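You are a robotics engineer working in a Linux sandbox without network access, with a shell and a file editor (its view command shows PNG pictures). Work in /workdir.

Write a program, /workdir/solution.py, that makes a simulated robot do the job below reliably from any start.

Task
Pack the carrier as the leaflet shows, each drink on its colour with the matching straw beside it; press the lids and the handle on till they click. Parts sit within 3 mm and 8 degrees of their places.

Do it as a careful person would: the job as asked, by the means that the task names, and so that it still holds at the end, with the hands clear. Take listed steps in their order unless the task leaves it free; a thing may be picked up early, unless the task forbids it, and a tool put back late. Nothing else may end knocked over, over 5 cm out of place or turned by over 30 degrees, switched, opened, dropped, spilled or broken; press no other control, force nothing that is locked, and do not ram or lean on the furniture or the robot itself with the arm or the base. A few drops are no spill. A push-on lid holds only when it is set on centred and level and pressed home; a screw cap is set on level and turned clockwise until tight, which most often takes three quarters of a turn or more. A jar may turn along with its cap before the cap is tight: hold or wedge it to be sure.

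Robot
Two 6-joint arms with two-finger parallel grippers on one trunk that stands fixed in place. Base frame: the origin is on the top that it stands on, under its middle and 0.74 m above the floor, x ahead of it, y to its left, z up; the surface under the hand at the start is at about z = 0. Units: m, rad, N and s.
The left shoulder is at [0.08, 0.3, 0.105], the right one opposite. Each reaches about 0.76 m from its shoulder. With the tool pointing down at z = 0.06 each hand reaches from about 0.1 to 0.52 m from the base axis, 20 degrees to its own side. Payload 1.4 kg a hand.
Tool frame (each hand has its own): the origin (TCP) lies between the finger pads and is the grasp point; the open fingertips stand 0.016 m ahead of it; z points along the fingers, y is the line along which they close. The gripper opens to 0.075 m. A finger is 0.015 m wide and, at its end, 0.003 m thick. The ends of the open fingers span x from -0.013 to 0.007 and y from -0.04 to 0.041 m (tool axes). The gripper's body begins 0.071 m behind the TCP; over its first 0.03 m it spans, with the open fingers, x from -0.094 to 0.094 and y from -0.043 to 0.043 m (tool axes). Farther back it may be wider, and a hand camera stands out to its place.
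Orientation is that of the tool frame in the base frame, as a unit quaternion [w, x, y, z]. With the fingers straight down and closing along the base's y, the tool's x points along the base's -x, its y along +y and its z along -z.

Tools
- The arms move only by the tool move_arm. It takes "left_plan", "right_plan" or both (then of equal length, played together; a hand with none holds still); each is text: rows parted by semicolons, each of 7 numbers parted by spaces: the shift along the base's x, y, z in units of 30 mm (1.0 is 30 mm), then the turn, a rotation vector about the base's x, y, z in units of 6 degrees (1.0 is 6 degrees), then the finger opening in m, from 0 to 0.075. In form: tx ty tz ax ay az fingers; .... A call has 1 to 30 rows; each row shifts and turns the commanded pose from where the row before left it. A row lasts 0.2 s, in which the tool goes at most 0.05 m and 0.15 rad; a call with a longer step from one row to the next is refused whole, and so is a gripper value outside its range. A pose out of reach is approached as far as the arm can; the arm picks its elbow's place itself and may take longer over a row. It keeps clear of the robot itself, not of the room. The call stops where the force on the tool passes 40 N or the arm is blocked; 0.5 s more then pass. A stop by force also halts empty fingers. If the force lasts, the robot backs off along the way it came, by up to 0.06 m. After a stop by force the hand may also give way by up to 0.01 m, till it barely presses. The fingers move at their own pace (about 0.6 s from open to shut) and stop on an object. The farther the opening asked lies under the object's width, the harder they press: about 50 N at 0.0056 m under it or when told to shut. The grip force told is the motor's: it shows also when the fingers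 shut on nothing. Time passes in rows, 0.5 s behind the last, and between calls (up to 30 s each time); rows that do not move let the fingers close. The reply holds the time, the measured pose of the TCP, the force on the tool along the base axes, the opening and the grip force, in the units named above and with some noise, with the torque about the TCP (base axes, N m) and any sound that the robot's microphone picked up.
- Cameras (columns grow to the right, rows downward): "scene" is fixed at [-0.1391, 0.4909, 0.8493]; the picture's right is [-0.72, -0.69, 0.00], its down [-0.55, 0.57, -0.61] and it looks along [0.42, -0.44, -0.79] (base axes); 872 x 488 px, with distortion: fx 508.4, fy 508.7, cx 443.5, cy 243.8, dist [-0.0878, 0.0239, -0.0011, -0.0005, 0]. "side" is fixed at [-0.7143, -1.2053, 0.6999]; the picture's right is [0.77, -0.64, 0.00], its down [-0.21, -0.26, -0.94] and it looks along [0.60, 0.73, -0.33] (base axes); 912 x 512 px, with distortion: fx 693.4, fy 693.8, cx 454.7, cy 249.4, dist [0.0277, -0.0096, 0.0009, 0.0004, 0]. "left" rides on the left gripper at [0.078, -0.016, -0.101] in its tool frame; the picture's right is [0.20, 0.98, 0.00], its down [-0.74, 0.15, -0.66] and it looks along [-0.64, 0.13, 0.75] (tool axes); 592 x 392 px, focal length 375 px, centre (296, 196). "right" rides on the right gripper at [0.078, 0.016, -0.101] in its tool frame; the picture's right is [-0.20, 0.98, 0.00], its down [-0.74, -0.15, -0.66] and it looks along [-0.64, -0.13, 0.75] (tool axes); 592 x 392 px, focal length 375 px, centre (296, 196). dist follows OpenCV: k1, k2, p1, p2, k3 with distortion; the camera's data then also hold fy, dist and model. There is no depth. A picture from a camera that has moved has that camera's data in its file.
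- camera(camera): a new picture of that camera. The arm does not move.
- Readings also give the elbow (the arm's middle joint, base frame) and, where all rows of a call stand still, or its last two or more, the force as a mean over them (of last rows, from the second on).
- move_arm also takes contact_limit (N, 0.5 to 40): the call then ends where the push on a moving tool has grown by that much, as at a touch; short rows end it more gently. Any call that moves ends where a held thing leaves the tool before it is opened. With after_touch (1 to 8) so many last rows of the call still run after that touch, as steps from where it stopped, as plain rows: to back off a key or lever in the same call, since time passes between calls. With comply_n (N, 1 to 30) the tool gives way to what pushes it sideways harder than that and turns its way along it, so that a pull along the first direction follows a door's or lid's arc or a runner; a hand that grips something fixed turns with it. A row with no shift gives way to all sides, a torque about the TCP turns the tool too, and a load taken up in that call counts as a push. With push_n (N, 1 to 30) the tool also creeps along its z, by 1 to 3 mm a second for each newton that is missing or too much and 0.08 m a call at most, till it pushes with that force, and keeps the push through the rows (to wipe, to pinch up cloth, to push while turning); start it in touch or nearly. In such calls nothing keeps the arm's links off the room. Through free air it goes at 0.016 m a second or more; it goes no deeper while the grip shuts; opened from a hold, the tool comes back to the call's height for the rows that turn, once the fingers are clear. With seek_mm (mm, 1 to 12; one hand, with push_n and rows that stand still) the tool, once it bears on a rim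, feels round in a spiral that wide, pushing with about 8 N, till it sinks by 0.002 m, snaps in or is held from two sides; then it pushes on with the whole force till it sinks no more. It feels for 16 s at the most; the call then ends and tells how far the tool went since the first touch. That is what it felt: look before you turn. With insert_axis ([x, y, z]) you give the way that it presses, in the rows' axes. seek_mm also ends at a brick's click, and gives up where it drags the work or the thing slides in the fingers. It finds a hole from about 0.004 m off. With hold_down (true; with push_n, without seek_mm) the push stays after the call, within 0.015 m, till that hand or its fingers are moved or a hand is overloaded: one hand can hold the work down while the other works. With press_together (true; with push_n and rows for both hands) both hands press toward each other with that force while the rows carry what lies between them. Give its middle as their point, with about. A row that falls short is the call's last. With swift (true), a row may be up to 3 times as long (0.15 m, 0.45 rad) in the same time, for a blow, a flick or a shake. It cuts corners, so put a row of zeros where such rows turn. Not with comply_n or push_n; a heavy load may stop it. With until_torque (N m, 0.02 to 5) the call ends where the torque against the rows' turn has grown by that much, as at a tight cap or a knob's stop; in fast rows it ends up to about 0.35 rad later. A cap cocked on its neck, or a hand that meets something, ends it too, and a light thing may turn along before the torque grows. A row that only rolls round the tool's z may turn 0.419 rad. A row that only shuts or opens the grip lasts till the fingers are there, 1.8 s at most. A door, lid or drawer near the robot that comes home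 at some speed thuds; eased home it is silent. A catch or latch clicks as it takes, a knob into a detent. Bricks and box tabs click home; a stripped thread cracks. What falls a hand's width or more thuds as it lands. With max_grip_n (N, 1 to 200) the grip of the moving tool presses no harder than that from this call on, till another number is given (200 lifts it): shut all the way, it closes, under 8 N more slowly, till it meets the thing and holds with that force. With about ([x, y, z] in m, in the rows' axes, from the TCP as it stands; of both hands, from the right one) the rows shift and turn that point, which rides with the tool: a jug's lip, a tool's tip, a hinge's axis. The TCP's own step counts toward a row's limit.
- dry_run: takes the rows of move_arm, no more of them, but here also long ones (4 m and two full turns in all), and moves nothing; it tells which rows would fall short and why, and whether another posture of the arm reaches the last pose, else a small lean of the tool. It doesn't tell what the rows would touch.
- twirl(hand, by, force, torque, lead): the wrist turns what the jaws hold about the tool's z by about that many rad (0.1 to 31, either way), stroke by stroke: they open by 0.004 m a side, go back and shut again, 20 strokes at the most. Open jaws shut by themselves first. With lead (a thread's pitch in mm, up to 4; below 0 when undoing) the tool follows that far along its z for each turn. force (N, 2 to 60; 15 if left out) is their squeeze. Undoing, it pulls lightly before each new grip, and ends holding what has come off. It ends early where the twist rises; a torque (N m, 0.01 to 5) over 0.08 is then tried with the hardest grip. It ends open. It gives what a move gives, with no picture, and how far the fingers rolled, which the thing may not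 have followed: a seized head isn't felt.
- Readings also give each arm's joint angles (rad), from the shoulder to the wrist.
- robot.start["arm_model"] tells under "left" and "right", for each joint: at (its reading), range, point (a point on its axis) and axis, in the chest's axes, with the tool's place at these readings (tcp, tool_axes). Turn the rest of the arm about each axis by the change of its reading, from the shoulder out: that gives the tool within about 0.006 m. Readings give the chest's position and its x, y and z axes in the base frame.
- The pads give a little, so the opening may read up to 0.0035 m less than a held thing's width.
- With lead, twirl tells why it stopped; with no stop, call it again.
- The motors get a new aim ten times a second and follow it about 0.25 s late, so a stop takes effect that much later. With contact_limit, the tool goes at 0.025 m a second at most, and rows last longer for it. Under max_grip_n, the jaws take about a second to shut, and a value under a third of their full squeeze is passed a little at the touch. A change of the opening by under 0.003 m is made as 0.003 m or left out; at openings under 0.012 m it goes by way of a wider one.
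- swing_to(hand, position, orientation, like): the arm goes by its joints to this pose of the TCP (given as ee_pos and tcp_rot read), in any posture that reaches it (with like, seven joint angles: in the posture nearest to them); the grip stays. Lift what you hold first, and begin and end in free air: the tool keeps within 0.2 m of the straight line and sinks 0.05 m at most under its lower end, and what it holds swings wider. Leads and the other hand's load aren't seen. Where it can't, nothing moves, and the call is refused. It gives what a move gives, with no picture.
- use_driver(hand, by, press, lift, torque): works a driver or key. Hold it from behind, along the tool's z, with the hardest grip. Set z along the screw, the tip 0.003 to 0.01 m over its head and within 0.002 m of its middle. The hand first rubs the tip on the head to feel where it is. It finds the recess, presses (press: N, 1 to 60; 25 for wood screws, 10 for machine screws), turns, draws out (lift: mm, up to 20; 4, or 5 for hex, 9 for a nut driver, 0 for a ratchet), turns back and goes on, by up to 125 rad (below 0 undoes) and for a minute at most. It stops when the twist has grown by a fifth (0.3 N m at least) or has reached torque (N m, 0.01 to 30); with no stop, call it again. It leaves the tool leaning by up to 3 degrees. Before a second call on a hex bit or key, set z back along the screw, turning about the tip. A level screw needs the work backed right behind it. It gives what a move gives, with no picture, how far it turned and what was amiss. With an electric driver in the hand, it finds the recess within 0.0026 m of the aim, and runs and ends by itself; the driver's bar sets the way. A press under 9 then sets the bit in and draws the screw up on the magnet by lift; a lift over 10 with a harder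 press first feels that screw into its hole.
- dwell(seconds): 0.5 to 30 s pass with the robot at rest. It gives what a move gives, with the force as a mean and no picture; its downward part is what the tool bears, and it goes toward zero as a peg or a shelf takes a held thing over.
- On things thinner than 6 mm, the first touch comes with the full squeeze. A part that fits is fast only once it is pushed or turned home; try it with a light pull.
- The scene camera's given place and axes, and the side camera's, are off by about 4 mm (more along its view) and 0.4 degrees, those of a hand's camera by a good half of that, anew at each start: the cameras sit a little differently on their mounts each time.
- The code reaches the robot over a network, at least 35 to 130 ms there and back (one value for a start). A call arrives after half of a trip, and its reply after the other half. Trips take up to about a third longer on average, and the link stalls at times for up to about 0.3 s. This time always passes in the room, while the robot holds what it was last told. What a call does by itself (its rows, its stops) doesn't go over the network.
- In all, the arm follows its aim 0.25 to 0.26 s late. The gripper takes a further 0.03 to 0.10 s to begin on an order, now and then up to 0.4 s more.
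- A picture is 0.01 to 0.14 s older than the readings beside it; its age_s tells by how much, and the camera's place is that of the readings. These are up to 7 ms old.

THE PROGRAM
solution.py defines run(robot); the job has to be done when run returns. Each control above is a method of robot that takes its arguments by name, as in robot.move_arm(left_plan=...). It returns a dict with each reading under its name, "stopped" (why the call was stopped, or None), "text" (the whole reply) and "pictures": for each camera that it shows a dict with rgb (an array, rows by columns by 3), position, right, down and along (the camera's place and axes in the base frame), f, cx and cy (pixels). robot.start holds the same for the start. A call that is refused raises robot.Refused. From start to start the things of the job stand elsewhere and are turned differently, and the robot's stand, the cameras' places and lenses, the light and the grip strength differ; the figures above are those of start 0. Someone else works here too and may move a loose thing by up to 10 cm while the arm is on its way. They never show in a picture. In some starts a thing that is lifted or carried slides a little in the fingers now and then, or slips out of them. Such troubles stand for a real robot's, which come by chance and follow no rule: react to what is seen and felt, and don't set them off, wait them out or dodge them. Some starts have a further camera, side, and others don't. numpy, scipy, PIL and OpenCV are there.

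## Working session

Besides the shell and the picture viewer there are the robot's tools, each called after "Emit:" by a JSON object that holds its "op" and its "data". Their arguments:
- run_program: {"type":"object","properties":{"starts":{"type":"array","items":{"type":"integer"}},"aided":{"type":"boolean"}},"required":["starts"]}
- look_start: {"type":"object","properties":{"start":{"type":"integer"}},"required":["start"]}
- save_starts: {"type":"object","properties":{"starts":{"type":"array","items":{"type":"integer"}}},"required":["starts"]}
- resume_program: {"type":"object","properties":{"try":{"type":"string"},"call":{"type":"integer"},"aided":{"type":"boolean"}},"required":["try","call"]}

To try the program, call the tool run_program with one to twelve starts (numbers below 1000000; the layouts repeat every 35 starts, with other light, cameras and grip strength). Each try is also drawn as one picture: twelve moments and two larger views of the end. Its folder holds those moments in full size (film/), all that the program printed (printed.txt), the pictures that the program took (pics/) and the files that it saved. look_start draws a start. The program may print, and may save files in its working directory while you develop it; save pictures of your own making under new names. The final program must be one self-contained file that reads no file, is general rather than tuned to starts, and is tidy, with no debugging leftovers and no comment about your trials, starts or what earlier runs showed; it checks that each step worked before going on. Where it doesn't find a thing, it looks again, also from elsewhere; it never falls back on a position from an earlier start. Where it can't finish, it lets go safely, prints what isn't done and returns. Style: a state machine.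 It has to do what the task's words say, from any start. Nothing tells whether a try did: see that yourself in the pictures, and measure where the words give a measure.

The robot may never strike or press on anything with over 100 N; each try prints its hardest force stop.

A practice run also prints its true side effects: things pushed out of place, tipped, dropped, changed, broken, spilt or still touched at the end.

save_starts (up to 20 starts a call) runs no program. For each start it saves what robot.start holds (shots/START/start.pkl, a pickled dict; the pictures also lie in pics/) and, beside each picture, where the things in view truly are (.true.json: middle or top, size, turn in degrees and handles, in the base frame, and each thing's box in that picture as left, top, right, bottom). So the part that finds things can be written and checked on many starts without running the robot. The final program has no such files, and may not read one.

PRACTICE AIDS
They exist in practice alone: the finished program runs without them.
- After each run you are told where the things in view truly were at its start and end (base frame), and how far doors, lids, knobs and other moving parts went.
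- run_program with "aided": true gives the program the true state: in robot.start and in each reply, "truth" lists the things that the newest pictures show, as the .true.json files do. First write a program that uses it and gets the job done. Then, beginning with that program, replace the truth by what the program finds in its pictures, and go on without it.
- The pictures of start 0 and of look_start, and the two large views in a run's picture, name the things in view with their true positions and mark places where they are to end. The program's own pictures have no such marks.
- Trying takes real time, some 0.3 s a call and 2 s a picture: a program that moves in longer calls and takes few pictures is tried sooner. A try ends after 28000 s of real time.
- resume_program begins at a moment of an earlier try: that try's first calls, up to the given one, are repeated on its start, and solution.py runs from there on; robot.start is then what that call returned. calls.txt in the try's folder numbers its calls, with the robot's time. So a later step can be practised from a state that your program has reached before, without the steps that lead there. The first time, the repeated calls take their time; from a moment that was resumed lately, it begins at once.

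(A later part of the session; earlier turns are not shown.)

```bash
cd /workdir; cat src/p5_belief.py
```

```text
# ---------------------------------------------------------------- what the robot believes

# For each arm the filter holds five groups of six numbers, given here as (mean, standard deviation).
OFFSET, SAG, WOBBLE, BASE, MOUNT = (np.arange(6) + 6 * k for k in range(5))
ARM_PRIOR = np.hstack([[np.zeros(6), [15, 12, 15, 45, 35, 40]],                  # joint offsets, mrad
                       [[0, 0.7, 0, 5, 8.5, -4], [0, 0.4, 1.2, 2, 2, 3]],        # sag, mrad per N m
                       [np.zeros(6), [0.8, 0.8, 0.8, 1.5, 1.5, 1.5]],            # joint errors that change with posture, mrad
                       [[6, 0, -3, 0, -15, 0], [8, 4, 4, 10, 8, 0]],             # the arm's base, mm and mrad
                       [np.zeros(6), [1.2, 1.2, 3.2, 4, 4, 4]]]) / 1000          # the camera's mount, mm and mrad
BACKLASH = np.array([-3.5, -0.9, 0, -0.5, -1, -1.3]) / 1000
LINK_RADII = np.array([0.05] * 3 + [0.042] * 7 + [0.036] * 8 + [0.038] * 3)


@dataclass(eq=False)
class Thing:
    """A part. Its pose `local` is given in its parent: the table (None), an arm's tool or another part."""
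    name: str
    kind: Kind
    slot: np.ndarray = None
    parent: object = None
    local: np.ndarray = None
    in_stand: bool = False
    sightings: int = 0
    missing: bool = False
    seen_at: int = -1

    @property
    def solids(self):
        return self.kind.solids + self.kind.stand * self.in_stand


def link_spheres(places):
    """Centres of the spheres that cover an arm up to its hand, from its joints' places."""
    root, shoulder, elbow, bend, swivel, _ = np.moveaxis(places, -2, 0)
    return np.concatenate([np.linspace(root - 0.08 * UP, root, 3, axis=-2), np.linspace(shoulder, elbow, 7, axis=-2),
                           np.linspace(elbow, bend, 8, axis=-2), np.linspace(bend, swivel, 3, axis=-2)], -2)


def hand_bodies(side, opening):
    """The hand's solids with their poses in the tool frame."""
    return [(solid, pose(sign * opening / 2 * Y_AXIS)) for sign in FINGERS for solid in FINGERS[sign]] + [(solid, np.eye(4)) for solid in PALMS[side]]


BALL = block((-36,) * 3, (36,) * 3, 35.9)
OPEN_FINGERS = Kind("fingers", [Solid(apply(where, solid.corners) / MM, "grey") for solid, where in hand_bodies("left", OPEN)[:4]])


class Belief:
    """An iterated Kalman filter over both arms' calibration and all parts' poses."""

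    def __init__(self, arms, things):
        self.arms, self.things = arms, things
        self.carrier = next(thing for thing in things if thing.kind is CARRIER)
        self.slots = {arm: np.arange(30) + 30 * k for k, arm in enumerate(arms)}
        for k, thing in enumerate(things):
            thing.slot = np.arange(6) + 30 * len(arms) + 6 * k
        self.state, deviations = np.c_[np.tile(ARM_PRIOR, len(arms)), np.zeros((2, 6 * len(things)))]
        self.covariance = np.diag(deviations ** 2)
        self.last_joints = {arm: arm.q for arm in arms}
        self.carrier_views = dict.fromkeys(arms, 0)
        self.finger_views = dict.fromkeys(arms, 0)
        self.empty_stands = []
        self.looks = 0
        self.heed = []      # parts that are checked for small shifts in every picture

    def part(self, arm, group):
        return self.state[self.slots[arm][group]]

    def joint_error(self, arm, q):
        return self.part(arm, OFFSET) + self.part(arm, WOBBLE) + self.part(arm, SAG) * weight_torque(q)

    def joints(self, arm):
        """The arm's true joint angles."""
        return arm.q + self.joint_error(arm, arm.q) + BACKLASH * np.tanh((arm.aim - arm.q) / 0.004)

    def readings(self, arm, q):
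        """What the arm reads at true joint angles."""
        return q - self.joint_error(arm, q - self.joint_error(arm, q))

    def base(self, arm):
        return pose(arm.base) @ step(self.part(arm, BASE))

    def where(self, node):
        """The pose of the table (None), an arm's tool or a part."""
        if isinstance(node, Arm):
            return self.base(node) @ forward(self.joints(node))[0]
        return np.eye(4) if node is None else self.where(node.parent) @ node.local @ step(self.state[node.slot])

    def camera(self, arm):
        return self.where(arm) @ arm.mount @ step(self.part(arm, MOUNT))

    def rates(self, node):
        """The twist, in the table's frame, that each number of the state gives a node."""
        if isinstance(node, Thing):
            result = self.rates(node.parent)
            result[:, node.slot] = step_rates(self.where(node.parent) @ node.local, self.state[node.slot])
            return result
        result = np.zeros((6, len(self.state)))
        if node is not None:
            _, axes, places = forward(self.joints(node))
            screws = adjoint(self.base(node)) @ np.c_[np.cross(places, axes), axes].T
            result[:, self.slots[node][:24]] = np.c_[screws, screws * weight_torque(node.q), screws, step_rates(pose(node.base), self.part(node, BASE))]
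        return result

    def relative(self, arm, node):
        """A node's pose in an arm's camera, and how the state moves it there."""
        where, camera = self.where(node), self.camera(arm)
        rates = self.rates(node) - self.rates(arm)
        rates[:, self.slots[arm][MOUNT]] -= step_rates(self.where(arm) @ arm.mount, self.part(arm, MOUNT))
        return inverse(camera) @ where, adjoint(inverse(where)) @ rates

    def doubt(self, thing, other):
        """Standard deviations of a part's pose relative to another node, in the part's own frame."""
        rates = adjoint(inverse(self.where(thing))) @ (self.rates(thing) - self.rates(other))
        return np.sqrt(np.diag(rates @ self.covariance @ rates.T).clip(0))

    def put(self, thing, parent, local, covariance):
        thing.parent, thing.local, thing.missing = parent, local, False
        self.state[thing.slot] = self.covariance[thing.slot] = self.covariance[:, thing.slot] = 0
        self.loosen(thing, covariance)

    def loosen(self, thing, covariance):
        self.covariance[np.ix_(thing.slot, thing.slot)] += covariance

    def take(self, thing, arm, grip):
        """Makes a part ride on a tool whose pads have just centred it and turned it square."""
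        local = inverse(self.where(arm)) @ self.where(thing)
        across = unit(local[1, :3] * ([1, 1, 0] if thing.kind.round and not grip.axis[2] else grip.axis ** 2))
        point = apply(local, np.multiply([grip.point], MM))[0]
        local = pose(point * [1, 0, 1]) @ pose(turn=np.cross(local[:3, :3] @ across, Y_AXIS)) @ pose(-point) @ local
        to_part = adjoint(inverse(local))
        self.put(thing, arm, local, to_part @ spread((1.0, 0.4, 1.0), (0.6, 1.2, 0.6)) @ to_part.T)

    def lose(self, thing):
        """Notes that a part has fallen, somewhere under where it was."""
        self.put(thing, None, pose(self.where(thing)[:3, 3] * [1, 1, 0]), spread(30, 0))
        thing.missing = True

    def leave_stand(self, thing):
        self.empty_stands += [(solid, self.where(thing)) for solid in thing.kind.stand * thing.in_stand]
        thing.in_stand = False

    def give(self, thing, host, seat):
        """Makes a part that has been let go ride on another, in its seat."""
        turn = inverse(self.where(host) @ seat) @ self.where(thing)
        seat = seat @ about(UP, np.pi * (turn[0, 0] < 0))
        self.put(thing, host, seat, spread((0.7, 0.7, 0.3), (0.4, 0.4, 0 if thing.kind.round else 0.5)))

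    def known(self):
        return [thing for thing in self.things if thing.local is not None]

    def bodies(self, without=(), eye=None):
        """Everything that can hide something, as (solid, pose)."""
        result = list(self.empty_stands)
        for thing in self.known():
            if thing not in without and not (thing.missing and thing.parent is None):
                where = self.where(thing)
                result += [(solid, where) for solid in thing.solids]
        for arm in self.arms:
            if arm not in without:
                tool = self.where(arm)
                result += [(solid, tool @ where) for solid, where in hand_bodies(arm.side, arm.opening)[:5 if arm is eye else None]]
                if arm is not eye:
                    result += [(BALL, where) for where in self.base(arm) @ pose(link_spheres(forward(self.joints(arm))[2]))]
        return result

    def slack(self, thing):
        """How far a part may have been shifted unnoticed."""
        if isinstance(thing.parent, Arm):
            to_part = adjoint(inverse(thing.local))
            return to_part @ spread((4, 0.7, 5), (1.5, 7, 1.5)) @ to_part.T
        if thing.parent is not None:
            return spread((2, 2, 4), (4, 4, 0 if thing.kind.round else 3))
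        to_part = adjoint(pose(turn=-twist_of(thing.local)[3:]))
        tilt = 1.0 if thing.in_stand else 0.0
        return to_part @ spread((5, 5, 0), (tilt, tilt, 2 if thing.kind is CARRIER else 0 if thing.kind.round else 6)) @ to_part.T

    def fit(self, view, arm, thing, bodies, slack=0):
        expected, rates = self.relative(arm, thing)
        covariance = rates @ self.covariance @ rates.T + PICTURE_NOISE + slack
        return match(view, thing.solids, thing.kind.rims, expected, covariance, bodies, rough=thing is not self.carrier)

    def evidence(self, arm, thing, found, slack):
        """The log likelihood of a match, but for a constant, if the part may have shifted by `slack`."""
        expected, rates = self.relative(arm, thing)
        covariance = rates @ self.covariance @ rates.T + slack
        pull = found.pull + found.information @ twist_of(inverse(expected) @ found.where)
        blend = np.eye(6) + found.information @ covariance
        return 0.5 * pull @ covariance @ np.linalg.solve(blend, pull) - 0.5 * np.linalg.slogdet(blend)[1]

    def absorb(self, arm, node, found):
        """Takes a match into the state."""
        start = self.state.copy()
        for _ in range(3):
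            expected, rates = self.relative(arm, node)
            pull = found.pull + found.information @ (twist_of(inverse(expected) @ found.where) + rates @ (self.state - start))
            gain = self.covariance @ rates.T @ inverse(np.eye(6) + found.information @ rates @ self.covariance @ rates.T)
            self.state = start + gain @ pull
        self.covariance -= gain @ found.information @ rates @ self.covariance
        self.covariance = (self.covariance + self.covariance.T) / 2

    def travel(self, arm):
        """Forgets the posture-bound joint errors as far as the arm has moved."""
        keep = np.exp(-np.abs(arm.q - self.last_joints[arm]).max() / 0.5 - 0.03)
        slots = self.slots[arm][WOBBLE]
        self.last_joints[arm] = arm.q
        self.state[slots] *= keep
        self.covariance[slots] *= keep
        self.covariance[:, slots] *= keep
        self.covariance[slots, slots] += (1 - keep ** 2) * ARM_PRIOR[1, WOBBLE] ** 2

    def sight_fingers(self, view, arm):
        expected, rates = self.relative(arm, arm)
        palm = [(PALMS[arm.side][0], expected)]
        found = match(view, OPEN_FINGERS.solids, {}, expected, rates @ self.covariance @ rates.T + PICTURE_NOISE, palm)
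        if found and found.support > 0.55:
            self.absorb(arm, arm, found)
            self.finger_views[arm] += 1

    def seen_from(self, arm, without):
        to_camera = inverse(self.camera(arm))
        return [(solid, to_camera @ where) for solid, where in self.bodies(without, arm)]

    def sees(self, arm, view, points):
        """Which points of the table's frame the picture just taken shows well."""
        points = apply(inverse(self.camera(arm)), points)
        return view.shows(points, 30) & (norm(points, axis=1) < 0.5) & ~hidden(points, self.seen_from(arm, self.things), 8 * MM)

    def sight(self, view, arm, thing):
        """Checks a known part against a picture."""
        anchor = apply(inverse(self.camera(arm)) @ self.where(thing), thing.kind.solids[0].skin)
        if not view.shows(anchor, -30).any() or anchor[:, 2].min() > 0.65:
            return
        bodies, slack = self.seen_from(arm, [thing]), self.slack(thing)
        found = self.fit(view, arm, thing, bodies)
        if found is None:
            return
        if thing in self.heed or thing.parent is None and found.support < 0.85:
            shifted = self.fit(view, arm, thing, bodies, slack)
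            if (shifted and shifted.merit > 10 and shifted.support > max(0.75, found.support - 0.02)
                    and self.evidence(arm, thing, shifted, slack) > self.evidence(arm, thing, shifted, 0) + 4):
                self.loosen(thing, slack)
                found = shifted
        filled = colour_fill(view, thing.kind, found.where, bodies)
        if found.support > 0.8 or found.support > 0.55 and filled > 0.25:
            self.absorb(arm, thing, found)
            self.count_sighting(arm, thing)
        elif found.count > 40 and (filled < 0.25 or found.support < 0.4 and thing.sightings < 2):
            thing.missing = True

    def count_sighting(self, arm, thing):
        thing.sightings, thing.missing, thing.seen_at = thing.sightings + 1, False, self.looks
        self.carrier_views[arm] += thing is self.carrier

    def search(self, view, arm, thing):
        """Looks all over a picture for a part whose place isn't known."""
        riders = [other for other in self.known() if other is thing or self.rides_on(other, thing)]
        taken = np.zeros(view.size[::-1], np.float32)
        bodies = self.seen_from(arm, riders)
        for solid, where in self.seen_from(arm, riders + [self.carrier]):
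            corners = apply(where, solid.corners)
            if corners[:, 2].min() > 0.01:
                cv2.fillConvexPoly(taken, cv2.convexHull(np.rint(view.project(corners)).astype(np.int32)), 1.0)
        before = thing.parent, thing.local, thing.in_stand, self.state.copy(), self.covariance.copy()
        loose = thing is not self.carrier
        prior = spread((7, 7, (2 if thing.sightings else 0.7) * loose), (0.3 * loose, 0.3 * loose, 0))
        best = None
        for guess in likely_poses(view, self.camera(arm), thing.kind, [pose(TRAY * MM * UP * loose)], taken):
            self.put(thing, None, guess, prior)
            self.loosen(thing, self.slack(thing) * (5 if loose else 10))
            thing.in_stand = bool(thing.kind.stand)
            found = self.fit(view, arm, thing, bodies)
            if found and found.merit > (best[1].merit if best else 9) and found.support > 0.75:
                if colour_fill(view, thing.kind, found.where, bodies) > 0.3:
                    best = guess, found
        if best:
            self.put(thing, None, best[0], prior)
            self.loosen(thing, self.slack(thing) * 25)
            self.absorb(arm, thing, best[1])
            thing.sightings = 0
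            self.count_sighting(arm, thing)
        else:
            thing.parent, thing.local, thing.in_stand, self.state, self.covariance = before
            thing.missing = thing.local is not None

    def rides_on(self, thing, other):
        return isinstance(thing.parent, Thing) and (thing.parent is other or self.rides_on(thing.parent, other))

    def look(self, arm):
        """Takes a picture with an arm's camera and learns all it can from it."""
        view = View(arm.shoot())
        self.looks += 1
        self.travel(arm)
        if arm.opening > OPEN - 0.5 * MM and self.finger_views[arm] < 3:
            self.sight_fingers(view, arm)
        if self.carrier.local is not None:
            self.sight(view, arm, self.carrier)
        if self.carrier.local is None or self.carrier.missing:
            self.search(view, arm, self.carrier)
        if self.carrier_views[arm]:
            for thing in self.known():
                if thing is not self.carrier:
                    self.sight(view, arm, thing)
            for thing in self.things:
                if thing is not self.carrier and thing.parent is None and (thing.local is None or thing.missing):
                    self.search(view, arm, thing)
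        return view
```

```bash
cd /workdir; cat src/p6_plan.py src/p7_pilot.py
```

```text
# ---------------------------------------------------------------- planning

LEAFLET_FOOT, LEAFLET_LEAN, BACK_WALL = 0.515, 30 * DEG, 0.70
TALLEST = 0.16
FAR = 0.035
JOINT_WEIGHTS = np.array([0.35, 0.35, 0.35, 0.2, 0.2, 0.12])
BACK_OFF = 0.06


def room_gap(points):
    """Distance from the leaflet, which leans behind the work, and from the wall."""
    x, z = points[..., 0], points[..., 2]
    return np.minimum((LEAFLET_FOOT - x) * np.cos(LEAFLET_LEAN) + z * np.sin(LEAFLET_LEAN), BACK_WALL - x)


class Space:
    """What one arm has to keep clear of, as things stand."""

    def __init__(self, belief, arm, opening, held=None, ignore=(), floor=0.0):
        self.belief, self.arm, self.floor = belief, arm, floor
        self.base = belief.base(arm)
        self.limits = arm.limits + belief.part(arm, OFFSET)
        self.bodies = hand_bodies(arm.side, opening)
        self.held = None if held is None else inverse(belief.where(arm)) @ belief.where(held)
        self.max_tilt = held.kind.max_tilt if held else np.pi / 2
        if held:
            self.bodies += [(solid, self.held) for solid in held.kind.solids]
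        balls = [(np.linspace((0, 0, 0), (0, 0, 0.6), 25), 0.04), (np.linspace(arm.base - 0.08 * UP, arm.base + 0.04 * UP, 4), 0.055)]
        balls += [(apply(where, solid.skin), 0.0) for solid, where in belief.empty_stands]
        for thing in belief.known():
            if thing is not held and thing.parent is not arm:
                solids = thing.kind.stand * thing.in_stand if thing in ignore else thing.solids
                balls += [(apply(belief.where(thing), solid.skin), 0.0) for solid in solids]
        for other in belief.arms:
            if other is not arm and other not in ignore:
                balls.append((apply(belief.base(other), link_spheres(forward(belief.joints(other))[2])), LINK_RADII + 0.02))
                balls += [(apply(belief.where(other) @ where, solid.skin[::3]), 0.02) for solid, where in hand_bodies(other.side, other.opening)]
        self.points = np.vstack([points for points, _ in balls]).astype(np.float32)
        self.radii = np.concatenate([np.broadcast_to(radius, len(points)) for points, radius in balls]).astype(np.float32)
        kept = thinned(self.points, 6 * MM)
        kept = kept[self.points[kept, 2] > 0.012]
        self.points, self.radii = self.points[kept], self.radii[kept]

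    def joints(self, tools):
        return backward(inverse(self.base) @ tools)

    def tools(self, q):
        return self.base @ forward(q)[0]

    def play(self, q):
        """Distance from the nearest joint limit; negative out of reach."""
        return np.nan_to_num(np.minimum(q - self.limits[0], self.limits[1] - q).min(-1), nan=-1.0)

    def distances(self, centres):
        centres = centres.astype(np.float32)
        return np.sqrt(np.abs((centres ** 2).sum(1)[:, None] + (self.points ** 2).sum(1) - 2 * centres @ self.points.T)) - self.radii

    def clearance(self, q):
        """Distance from the nearest obstacle, up to FAR, for a list of postures."""
        if len(q) > 250:
            return np.concatenate([self.clearance(q[k:k + 250]) for k in range(0, len(q), 250)])
        tools, _, places = forward(q)
        tools, result = self.base @ tools, np.full(len(q), FAR)
        for k, (solid, local) in enumerate(self.bodies):
            where = tools @ local
            corners = apply(where, solid.corners[::len(solid.corners) // 30 + 1])
            floor = max(self.floor, 0.02 if 4 <= k < 8 else TRAY * MM)
            result = np.minimum(result, np.minimum(corners[..., 2] - floor, room_gap(corners)).min(1))
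            rows, near = np.nonzero(self.distances(apply(where, solid.middle[None])[:, 0]) < solid.radius + result[:, None].clip(0))
            local_points = np.einsum("ni,nij->nj", self.points[near] - where[rows, :3, 3], where[rows, :3, :3])
            np.minimum.at(result, rows, solid.gap(local_points) - self.radii[near])
        links = apply(self.base, link_spheres(places))
        for k in range(7, len(LINK_RADII), 1):
            gaps = np.minimum(self.distances(links[:, k]).min(1), np.minimum(room_gap(links[:, k]), links[:, k, 2] - self.floor))
            result = np.minimum(result, gaps - LINK_RADII[k])
        return result

    def effort(self, tools, least=2.5 * MM):
        """The cost of passing through poses (..., stage, 4, 4); infinite where one is out of reach or too tight."""
        q = self.joints(tools)
        play = self.play(q).min(-1)
        usable = play > 0.05
        gap = np.full(play.shape, -1.0)
        if usable.any():
            gap[usable] = self.clearance(q[usable].reshape(-1, 6)).reshape(usable.sum(), -1).min(1)
        strain = np.nan_to_num(0.3 * q[..., 0, 4] ** 2 + 0.08 * q[..., 0, 5] ** 2 + 2 * (0.9 - q[..., 2].min(-1)).clip(0) ** 2)
        return np.where(gap > least, 3 * (1 - gap / 0.016).clip(0) ** 2 + 2 * (1 - play / 0.2).clip(0) ** 2 + strain, np.inf)

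    def route(self, start, goal):
        """Via points from one posture to another, by a lazily checked road map; None if none is found."""
        ends = np.array([start, goal])
        end_tools, end_gaps = self.tools(ends), self.clearance(ends)
        end_tilt = 0 if self.held is None else np.arccos((end_tools @ self.held)[:, 2, 2].clip(-1, 1)).max()
        least_play = min(0.04, self.play(ends).min() - 1e-6)

        def free(q, margin):
            tools = self.tools(q)
            away = norm(tools[:, None, :3, 3] - end_tools[:, :3, 3], axis=2) + 0.05 * norm(q[:, None] - ends, axis=2)
            result = self.clearance(q) > np.minimum(margin, (end_gaps - 2 * MM + 8 * margin * away).min(1))
            if self.held is not None:
                result &= (tools @ self.held)[:, 2, 2] > np.cos(max(self.max_tilt, end_tilt + 3 * DEG))
            return result

        def open_road(a, b, margin):
            return free(np.linspace(a, b, int(norm((b - a) * JOINT_WEIGHTS) / 0.007) + 3), margin).all()

        for margin, count in ((0.022, 0), (0.022, 500), (0.015, 900), (0.008, 1500)):
            shares = RANDOM.uniform(-0.3, 1.3, (count, 1)).clip(0, 1)
            middles = self.tools(start + shares * (goal - start))
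            size = RANDOM.uniform(0.1, 1, (count, 1))
            middles[:, :3, :3] = Rotation.from_rotvec(RANDOM.normal(size=(count, 3)) * size * [self.max_tilt / 2, self.max_tilt / 2, 0.5]).as_matrix() @ middles[:, :3, :3]
            middles[:, :3, 3] += size * (RANDOM.normal(size=(count, 3)) * 0.06 + 0.1 * UP)
            lifts = np.linspace(0.02, 0.16, 8)[:, None, None]
            nodes = np.vstack([(ends - 3 * lifts * np.eye(6)[1]).reshape(-1, 6), self.joints(pose(lifts * UP) @ end_tools).reshape(-1, 6),
                               self.joints(middles)])
            nodes = nodes[self.play(nodes) > least_play]
            nodes = np.vstack([ends, nodes[free(nodes, margin)][:count // 5 + 32]])
            lengths = norm((nodes[:, None] - nodes) * JOINT_WEIGHTS, axis=2) + 0.03
            checked = set()
            for _ in range(count // 4 + 40):
                before = dijkstra(lengths, indices=0, return_predecessors=True)[1]
                if before[1] < 0:
                    break
                chain = [1]
                while chain[0]:
                    chain.insert(0, before[chain[0]])
                for a, b in zip(chain, chain[1:]):
                    if (a, b) not in checked and not open_road(nodes[a], nodes[b], margin):
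                        lengths[a, b] = lengths[b, a] = 0
                        lengths[[a, b]] *= 1.03
                        break
                    checked.add((a, b))
                else:
                    return nodes[chain[1:]]
        return None

    def viewpoints(self, targets, weights, distances, shuns=None):
        """Postures from which the camera sees much of the weighted target points, best first."""
        count, weights = 12000, weights / weights.sum()
        aims = targets[RANDOM.choice(len(targets), count, p=weights)]
        height, bearing = RANDOM.uniform(20 * DEG, 88 * DEG, count), RANDOM.uniform(0, 2 * np.pi, count)
        along = -np.c_[np.cos(height) * np.cos(bearing), np.cos(height) * np.sin(bearing), np.sin(height)]
        right = unit(np.cross(along, RANDOM.normal(size=(count, 3))))
        cameras = frame(right, np.cross(along, right), along, aims - along * RANDOM.uniform(*distances, (count, 1))) @ about(X_AXIS, -12 * DEG)
        q = self.joints(cameras @ inverse(self.arm.mount))
        usable = np.nonzero((self.play(q) > 0.1) & (np.abs(q[:, 4]) < 1.0) & (np.abs(q[:, 0]) < 1.7))[0][:700]
        usable = usable[self.clearance(q[usable]) > 0.025]
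        q, cameras = q[usable], cameras[usable]
        seen = apply(inverse(cameras), targets)
        across, down = np.moveaxis(seen[..., :2] / seen[..., 2:].clip(0.01), -1, 0)
        framed = (np.abs(across) < 0.7) & (down > -0.45) & ((down < -0.17) | (np.abs(across) < 0.2) & (down < 0.3))
        framed &= norm(seen, axis=2) < 1.3 * distances[1]
        worth = 1 / (1 + norm((q - self.belief.joints(self.arm)) * JOINT_WEIGHTS, axis=1))
        if shuns is not None:
            worth *= 0.3 + norm(np.cross(unit(targets.mean(0) - cameras[:, :3, 3]), shuns), axis=1) ** 2
        best = np.argsort(-(framed @ weights) * worth)[:25]
        bodies = self.belief.bodies([self.arm])
        shown = np.array([(framed[k] & ~hidden(targets + 0.02 * unit(cameras[k, :3, 3] - targets), bodies, 0.0, eye=cameras[k, :3, 3])) @ weights
                          for k in best])
        return [(shown[k] * worth[best[k]], q[best[k]]) for k in np.argsort(-shown * worth[best]) if shown[k] > 0]


def holds(kind):
    """All ways to hold a part: (tool pose in the part, grip, cost)."""
    result = []
    for grip, sign, angle in itertools.product(kind.grips, (1,) if kind.round else (1, -1), np.arange(-180, 180, 7.5) * DEG):
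        y = sign * grip.axis
        z = -UP if abs(y[2]) < 0.5 else X_AXIS
        tool = frame(np.cross(y, z), y, z, np.multiply(grip.point, MM)) @ about(Y_AXIS, -angle)
        skin = np.vstack([solid.skin for solid in kind.solids])
        gap = min(solid.gap(apply(inverse(tool @ where), skin)).min() for solid, where in hand_bodies("left", jaw_room(grip)))
        if gap > 0.5 * MM and tool[2, 2] < 0.2:
            lean = np.arccos(-tool[2, 2])
            result.append((tool, grip, grip.cost + (lean / (35 * DEG)) ** 2 * (2 if tool[2, 0] > 0 else 1)))
    return result


def jaw_room(grip):
    """The opening with which the fingers go round a part."""
    return min(OPEN, (grip.width + 20) * MM)


def spins(kind):
    return about(UP, np.arange(0, 360, 15 if kind.round else 180) * DEG)


def lift_height(thing):
    return 0.025 + max([solid.corners[:, 2].max() for solid in thing.kind.stand * thing.in_stand], default=0.0)


def pick_stages(tools, lift):
    """The poses that a hand passes through to take a part at the tool poses given."""
    return np.stack([tools, tools @ pose(-BACK_OFF * UP), tools @ pose(-BACK_OFF / 2 * UP), pose(lift * UP) @ tools], -3)


@dataclass
class Plan:
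    """Who takes a part and how: the tool's pose in the part's frame at the pick."""
    cost: float
    arm: Arm
    hold: np.ndarray
    grip: Grip


def plans(belief, thing, seat):
    """The ways to bring a part to its seat with one grip, cheapest first."""
    result, kind = [], thing.kind
    all_holds = holds(kind)
    for arm, grip in itertools.product(belief.arms, kind.grips):
        options = [(tool, cost) for tool, used, cost in all_holds if used is grip]
        if not options:
            continue
        tools = np.array([tool for tool, _ in options])[:, None]
        space = Space(belief, arm, jaw_room(grip), ignore=[thing, *belief.arms])
        turns = spins(kind) if kind.round else np.eye(4)[None]
        picks = space.effort(pick_stages(belief.where(thing) @ turns @ tools, lift_height(thing)))
        reached = np.isfinite(picks.min(1))
        puts = np.full(len(tools), np.inf)
        if reached.any():
            space = Space(belief, arm, (grip.width + 10) * MM, ignore=[thing, *belief.arms])
            puts[reached] = space.effort(pick_stages(seat @ spins(kind) @ tools[reached], kind.depth + 0.015)).min(1)
        for k, (tool, cost) in enumerate(options):
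            if np.isfinite(puts[k]):
                result.append(Plan(cost + picks[k].min() + puts[k], arm, turns[picks[k].argmin()] @ tool, grip))
    return sorted(result, key=lambda plan: plan.cost)


# ---------------------------------------------------------------- moving by the belief

FAST, LADEN, SLOW = 0.16, 0.11, 0.04
LANDING_NOISE = np.array([2.0, 2.5, 3.0, 3.0, 2.5, 2.5]) / 1000
SMALLEST_STEP = np.array([4, 4, 8, 6, 4, 4]) / 1000
JOINT_SETS = np.array(list(itertools.product((0, 1), repeat=6)))[1:]
PARKED = {"left": np.array([55, -20, 95, 45, 0, 0]) * DEG, "right": np.array([-55, -20, 95, 45, 0, 0]) * DEG}


def best_joint_steps(rates, error):
    """The joint steps that leave the least error, given that a joint can't step finely and lands roughly."""
    designs = rates * JOINT_SETS[:, None]
    steps = np.linalg.solve(designs.swapaxes(1, 2) @ designs + np.eye(6) / 0.03 ** 2, (error @ designs)[..., None])[..., 0]
    steps = np.sign(steps) * np.maximum(np.abs(steps), SMALLEST_STEP) * JOINT_SETS
    costs = ((steps @ rates.T - error) ** 2).sum(1) + JOINT_SETS @ (norm(rates, axis=0) * LANDING_NOISE) ** 2
    return steps[costs.argmin()]


class Pilot:
    """Moves the arms to true poses, as far as the belief knows them."""

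    def __init__(self, belief):
        self.belief = belief
        self.wary = True      # keeps over the tallest part while one isn't found

    def load(self, arm):
        return next((thing for thing in self.belief.things if thing.parent is arm), None)

    def space(self, arm, **options):
        unknown = any(thing.local is None or thing.missing and thing.parent is None for thing in self.belief.things) and self.wary
        return Space(self.belief, arm, arm.opening, self.load(arm), floor=TALLEST * unknown, **options)

    def travel(self, arm, goal):
        """Goes to a posture round all obstacles. False if there is no way."""
        route = self.space(arm).route(self.belief.joints(arm), goal)
        for posture in [] if route is None else route:
            arm.follow([self.belief.readings(arm, posture)], LADEN if self.load(arm) else FAST)
        return route is not None

    def slide(self, arm, tool, speed=SLOW):
        """Moves the tool in a straight line to a pose, or as far as it reaches."""
        start = self.belief.where(arm)
        tools = start @ step(np.linspace(0, 1, 7)[1:, None] * twist_of(inverse(start) @ tool))
        path = backward(inverse(self.belief.base(arm)) @ tools)
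        path = path[np.isfinite(path).all(1)]
        if len(path):
            arm.follow(self.belief.readings(arm, path), speed)

    def error(self, arm, tool, point):
        """The shift of a point of the tool and the turn, in the table's axes, that lead to a pose."""
        now = self.belief.where(arm)
        return np.r_[((tool - now) @ [*point, 1])[:3], twist_of(tool @ inverse(now))[3:]]

    def settle(self, arm, tool, point, scale, tries=8):
        """Creeps until the error, multiplied by the matrix `scale`, is under one. Returns what is left of it."""
        for attempt in range(tries + 1):
            error = scale @ self.error(arm, tool, point)
            if norm(error) < 1 + 0.06 * attempt or attempt == tries:
                return norm(error)
            at = apply(self.belief.where(arm), np.array([point]))[0]
            rates = adjoint(pose(-at)) @ self.belief.rates(arm)[:, self.belief.slots[arm][OFFSET]]
            arm.creep(best_joint_steps(scale @ rates, error))

    def push(self, arm, point, force):
        """Strains the joints so that a point of the tool bears on what it touches with a force (N, table's axes)."""
        at = apply(self.belief.where(arm), np.array([point]))[0]
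        rates = adjoint(pose(-at)) @ self.belief.rates(arm)[:, self.belief.slots[arm][OFFSET]]
        return force @ rates[:3] / STIFFNESS

    def park(self, arm):
        return np.abs(self.belief.joints(arm) - PARKED[arm.side]).max() < 0.15 or self.travel(arm, PARKED[arm.side])

    def inspect(self, arms, targets, distances, weights=None, shuns=None):
        """Has the best placed of the arms look at the target points. Returns that arm and its picture, or None."""
        weights = np.ones(len(targets)) if weights is None else weights
        choices = [(share, arm, q) for arm in arms for share, q in self.space(arm).viewpoints(targets, weights, distances, shuns)[:3]]
        for _, arm, q in sorted(choices, key=lambda choice: -choice[0]):
            if self.travel(arm, q):
                return arm, self.belief.look(arm)
        return None
```

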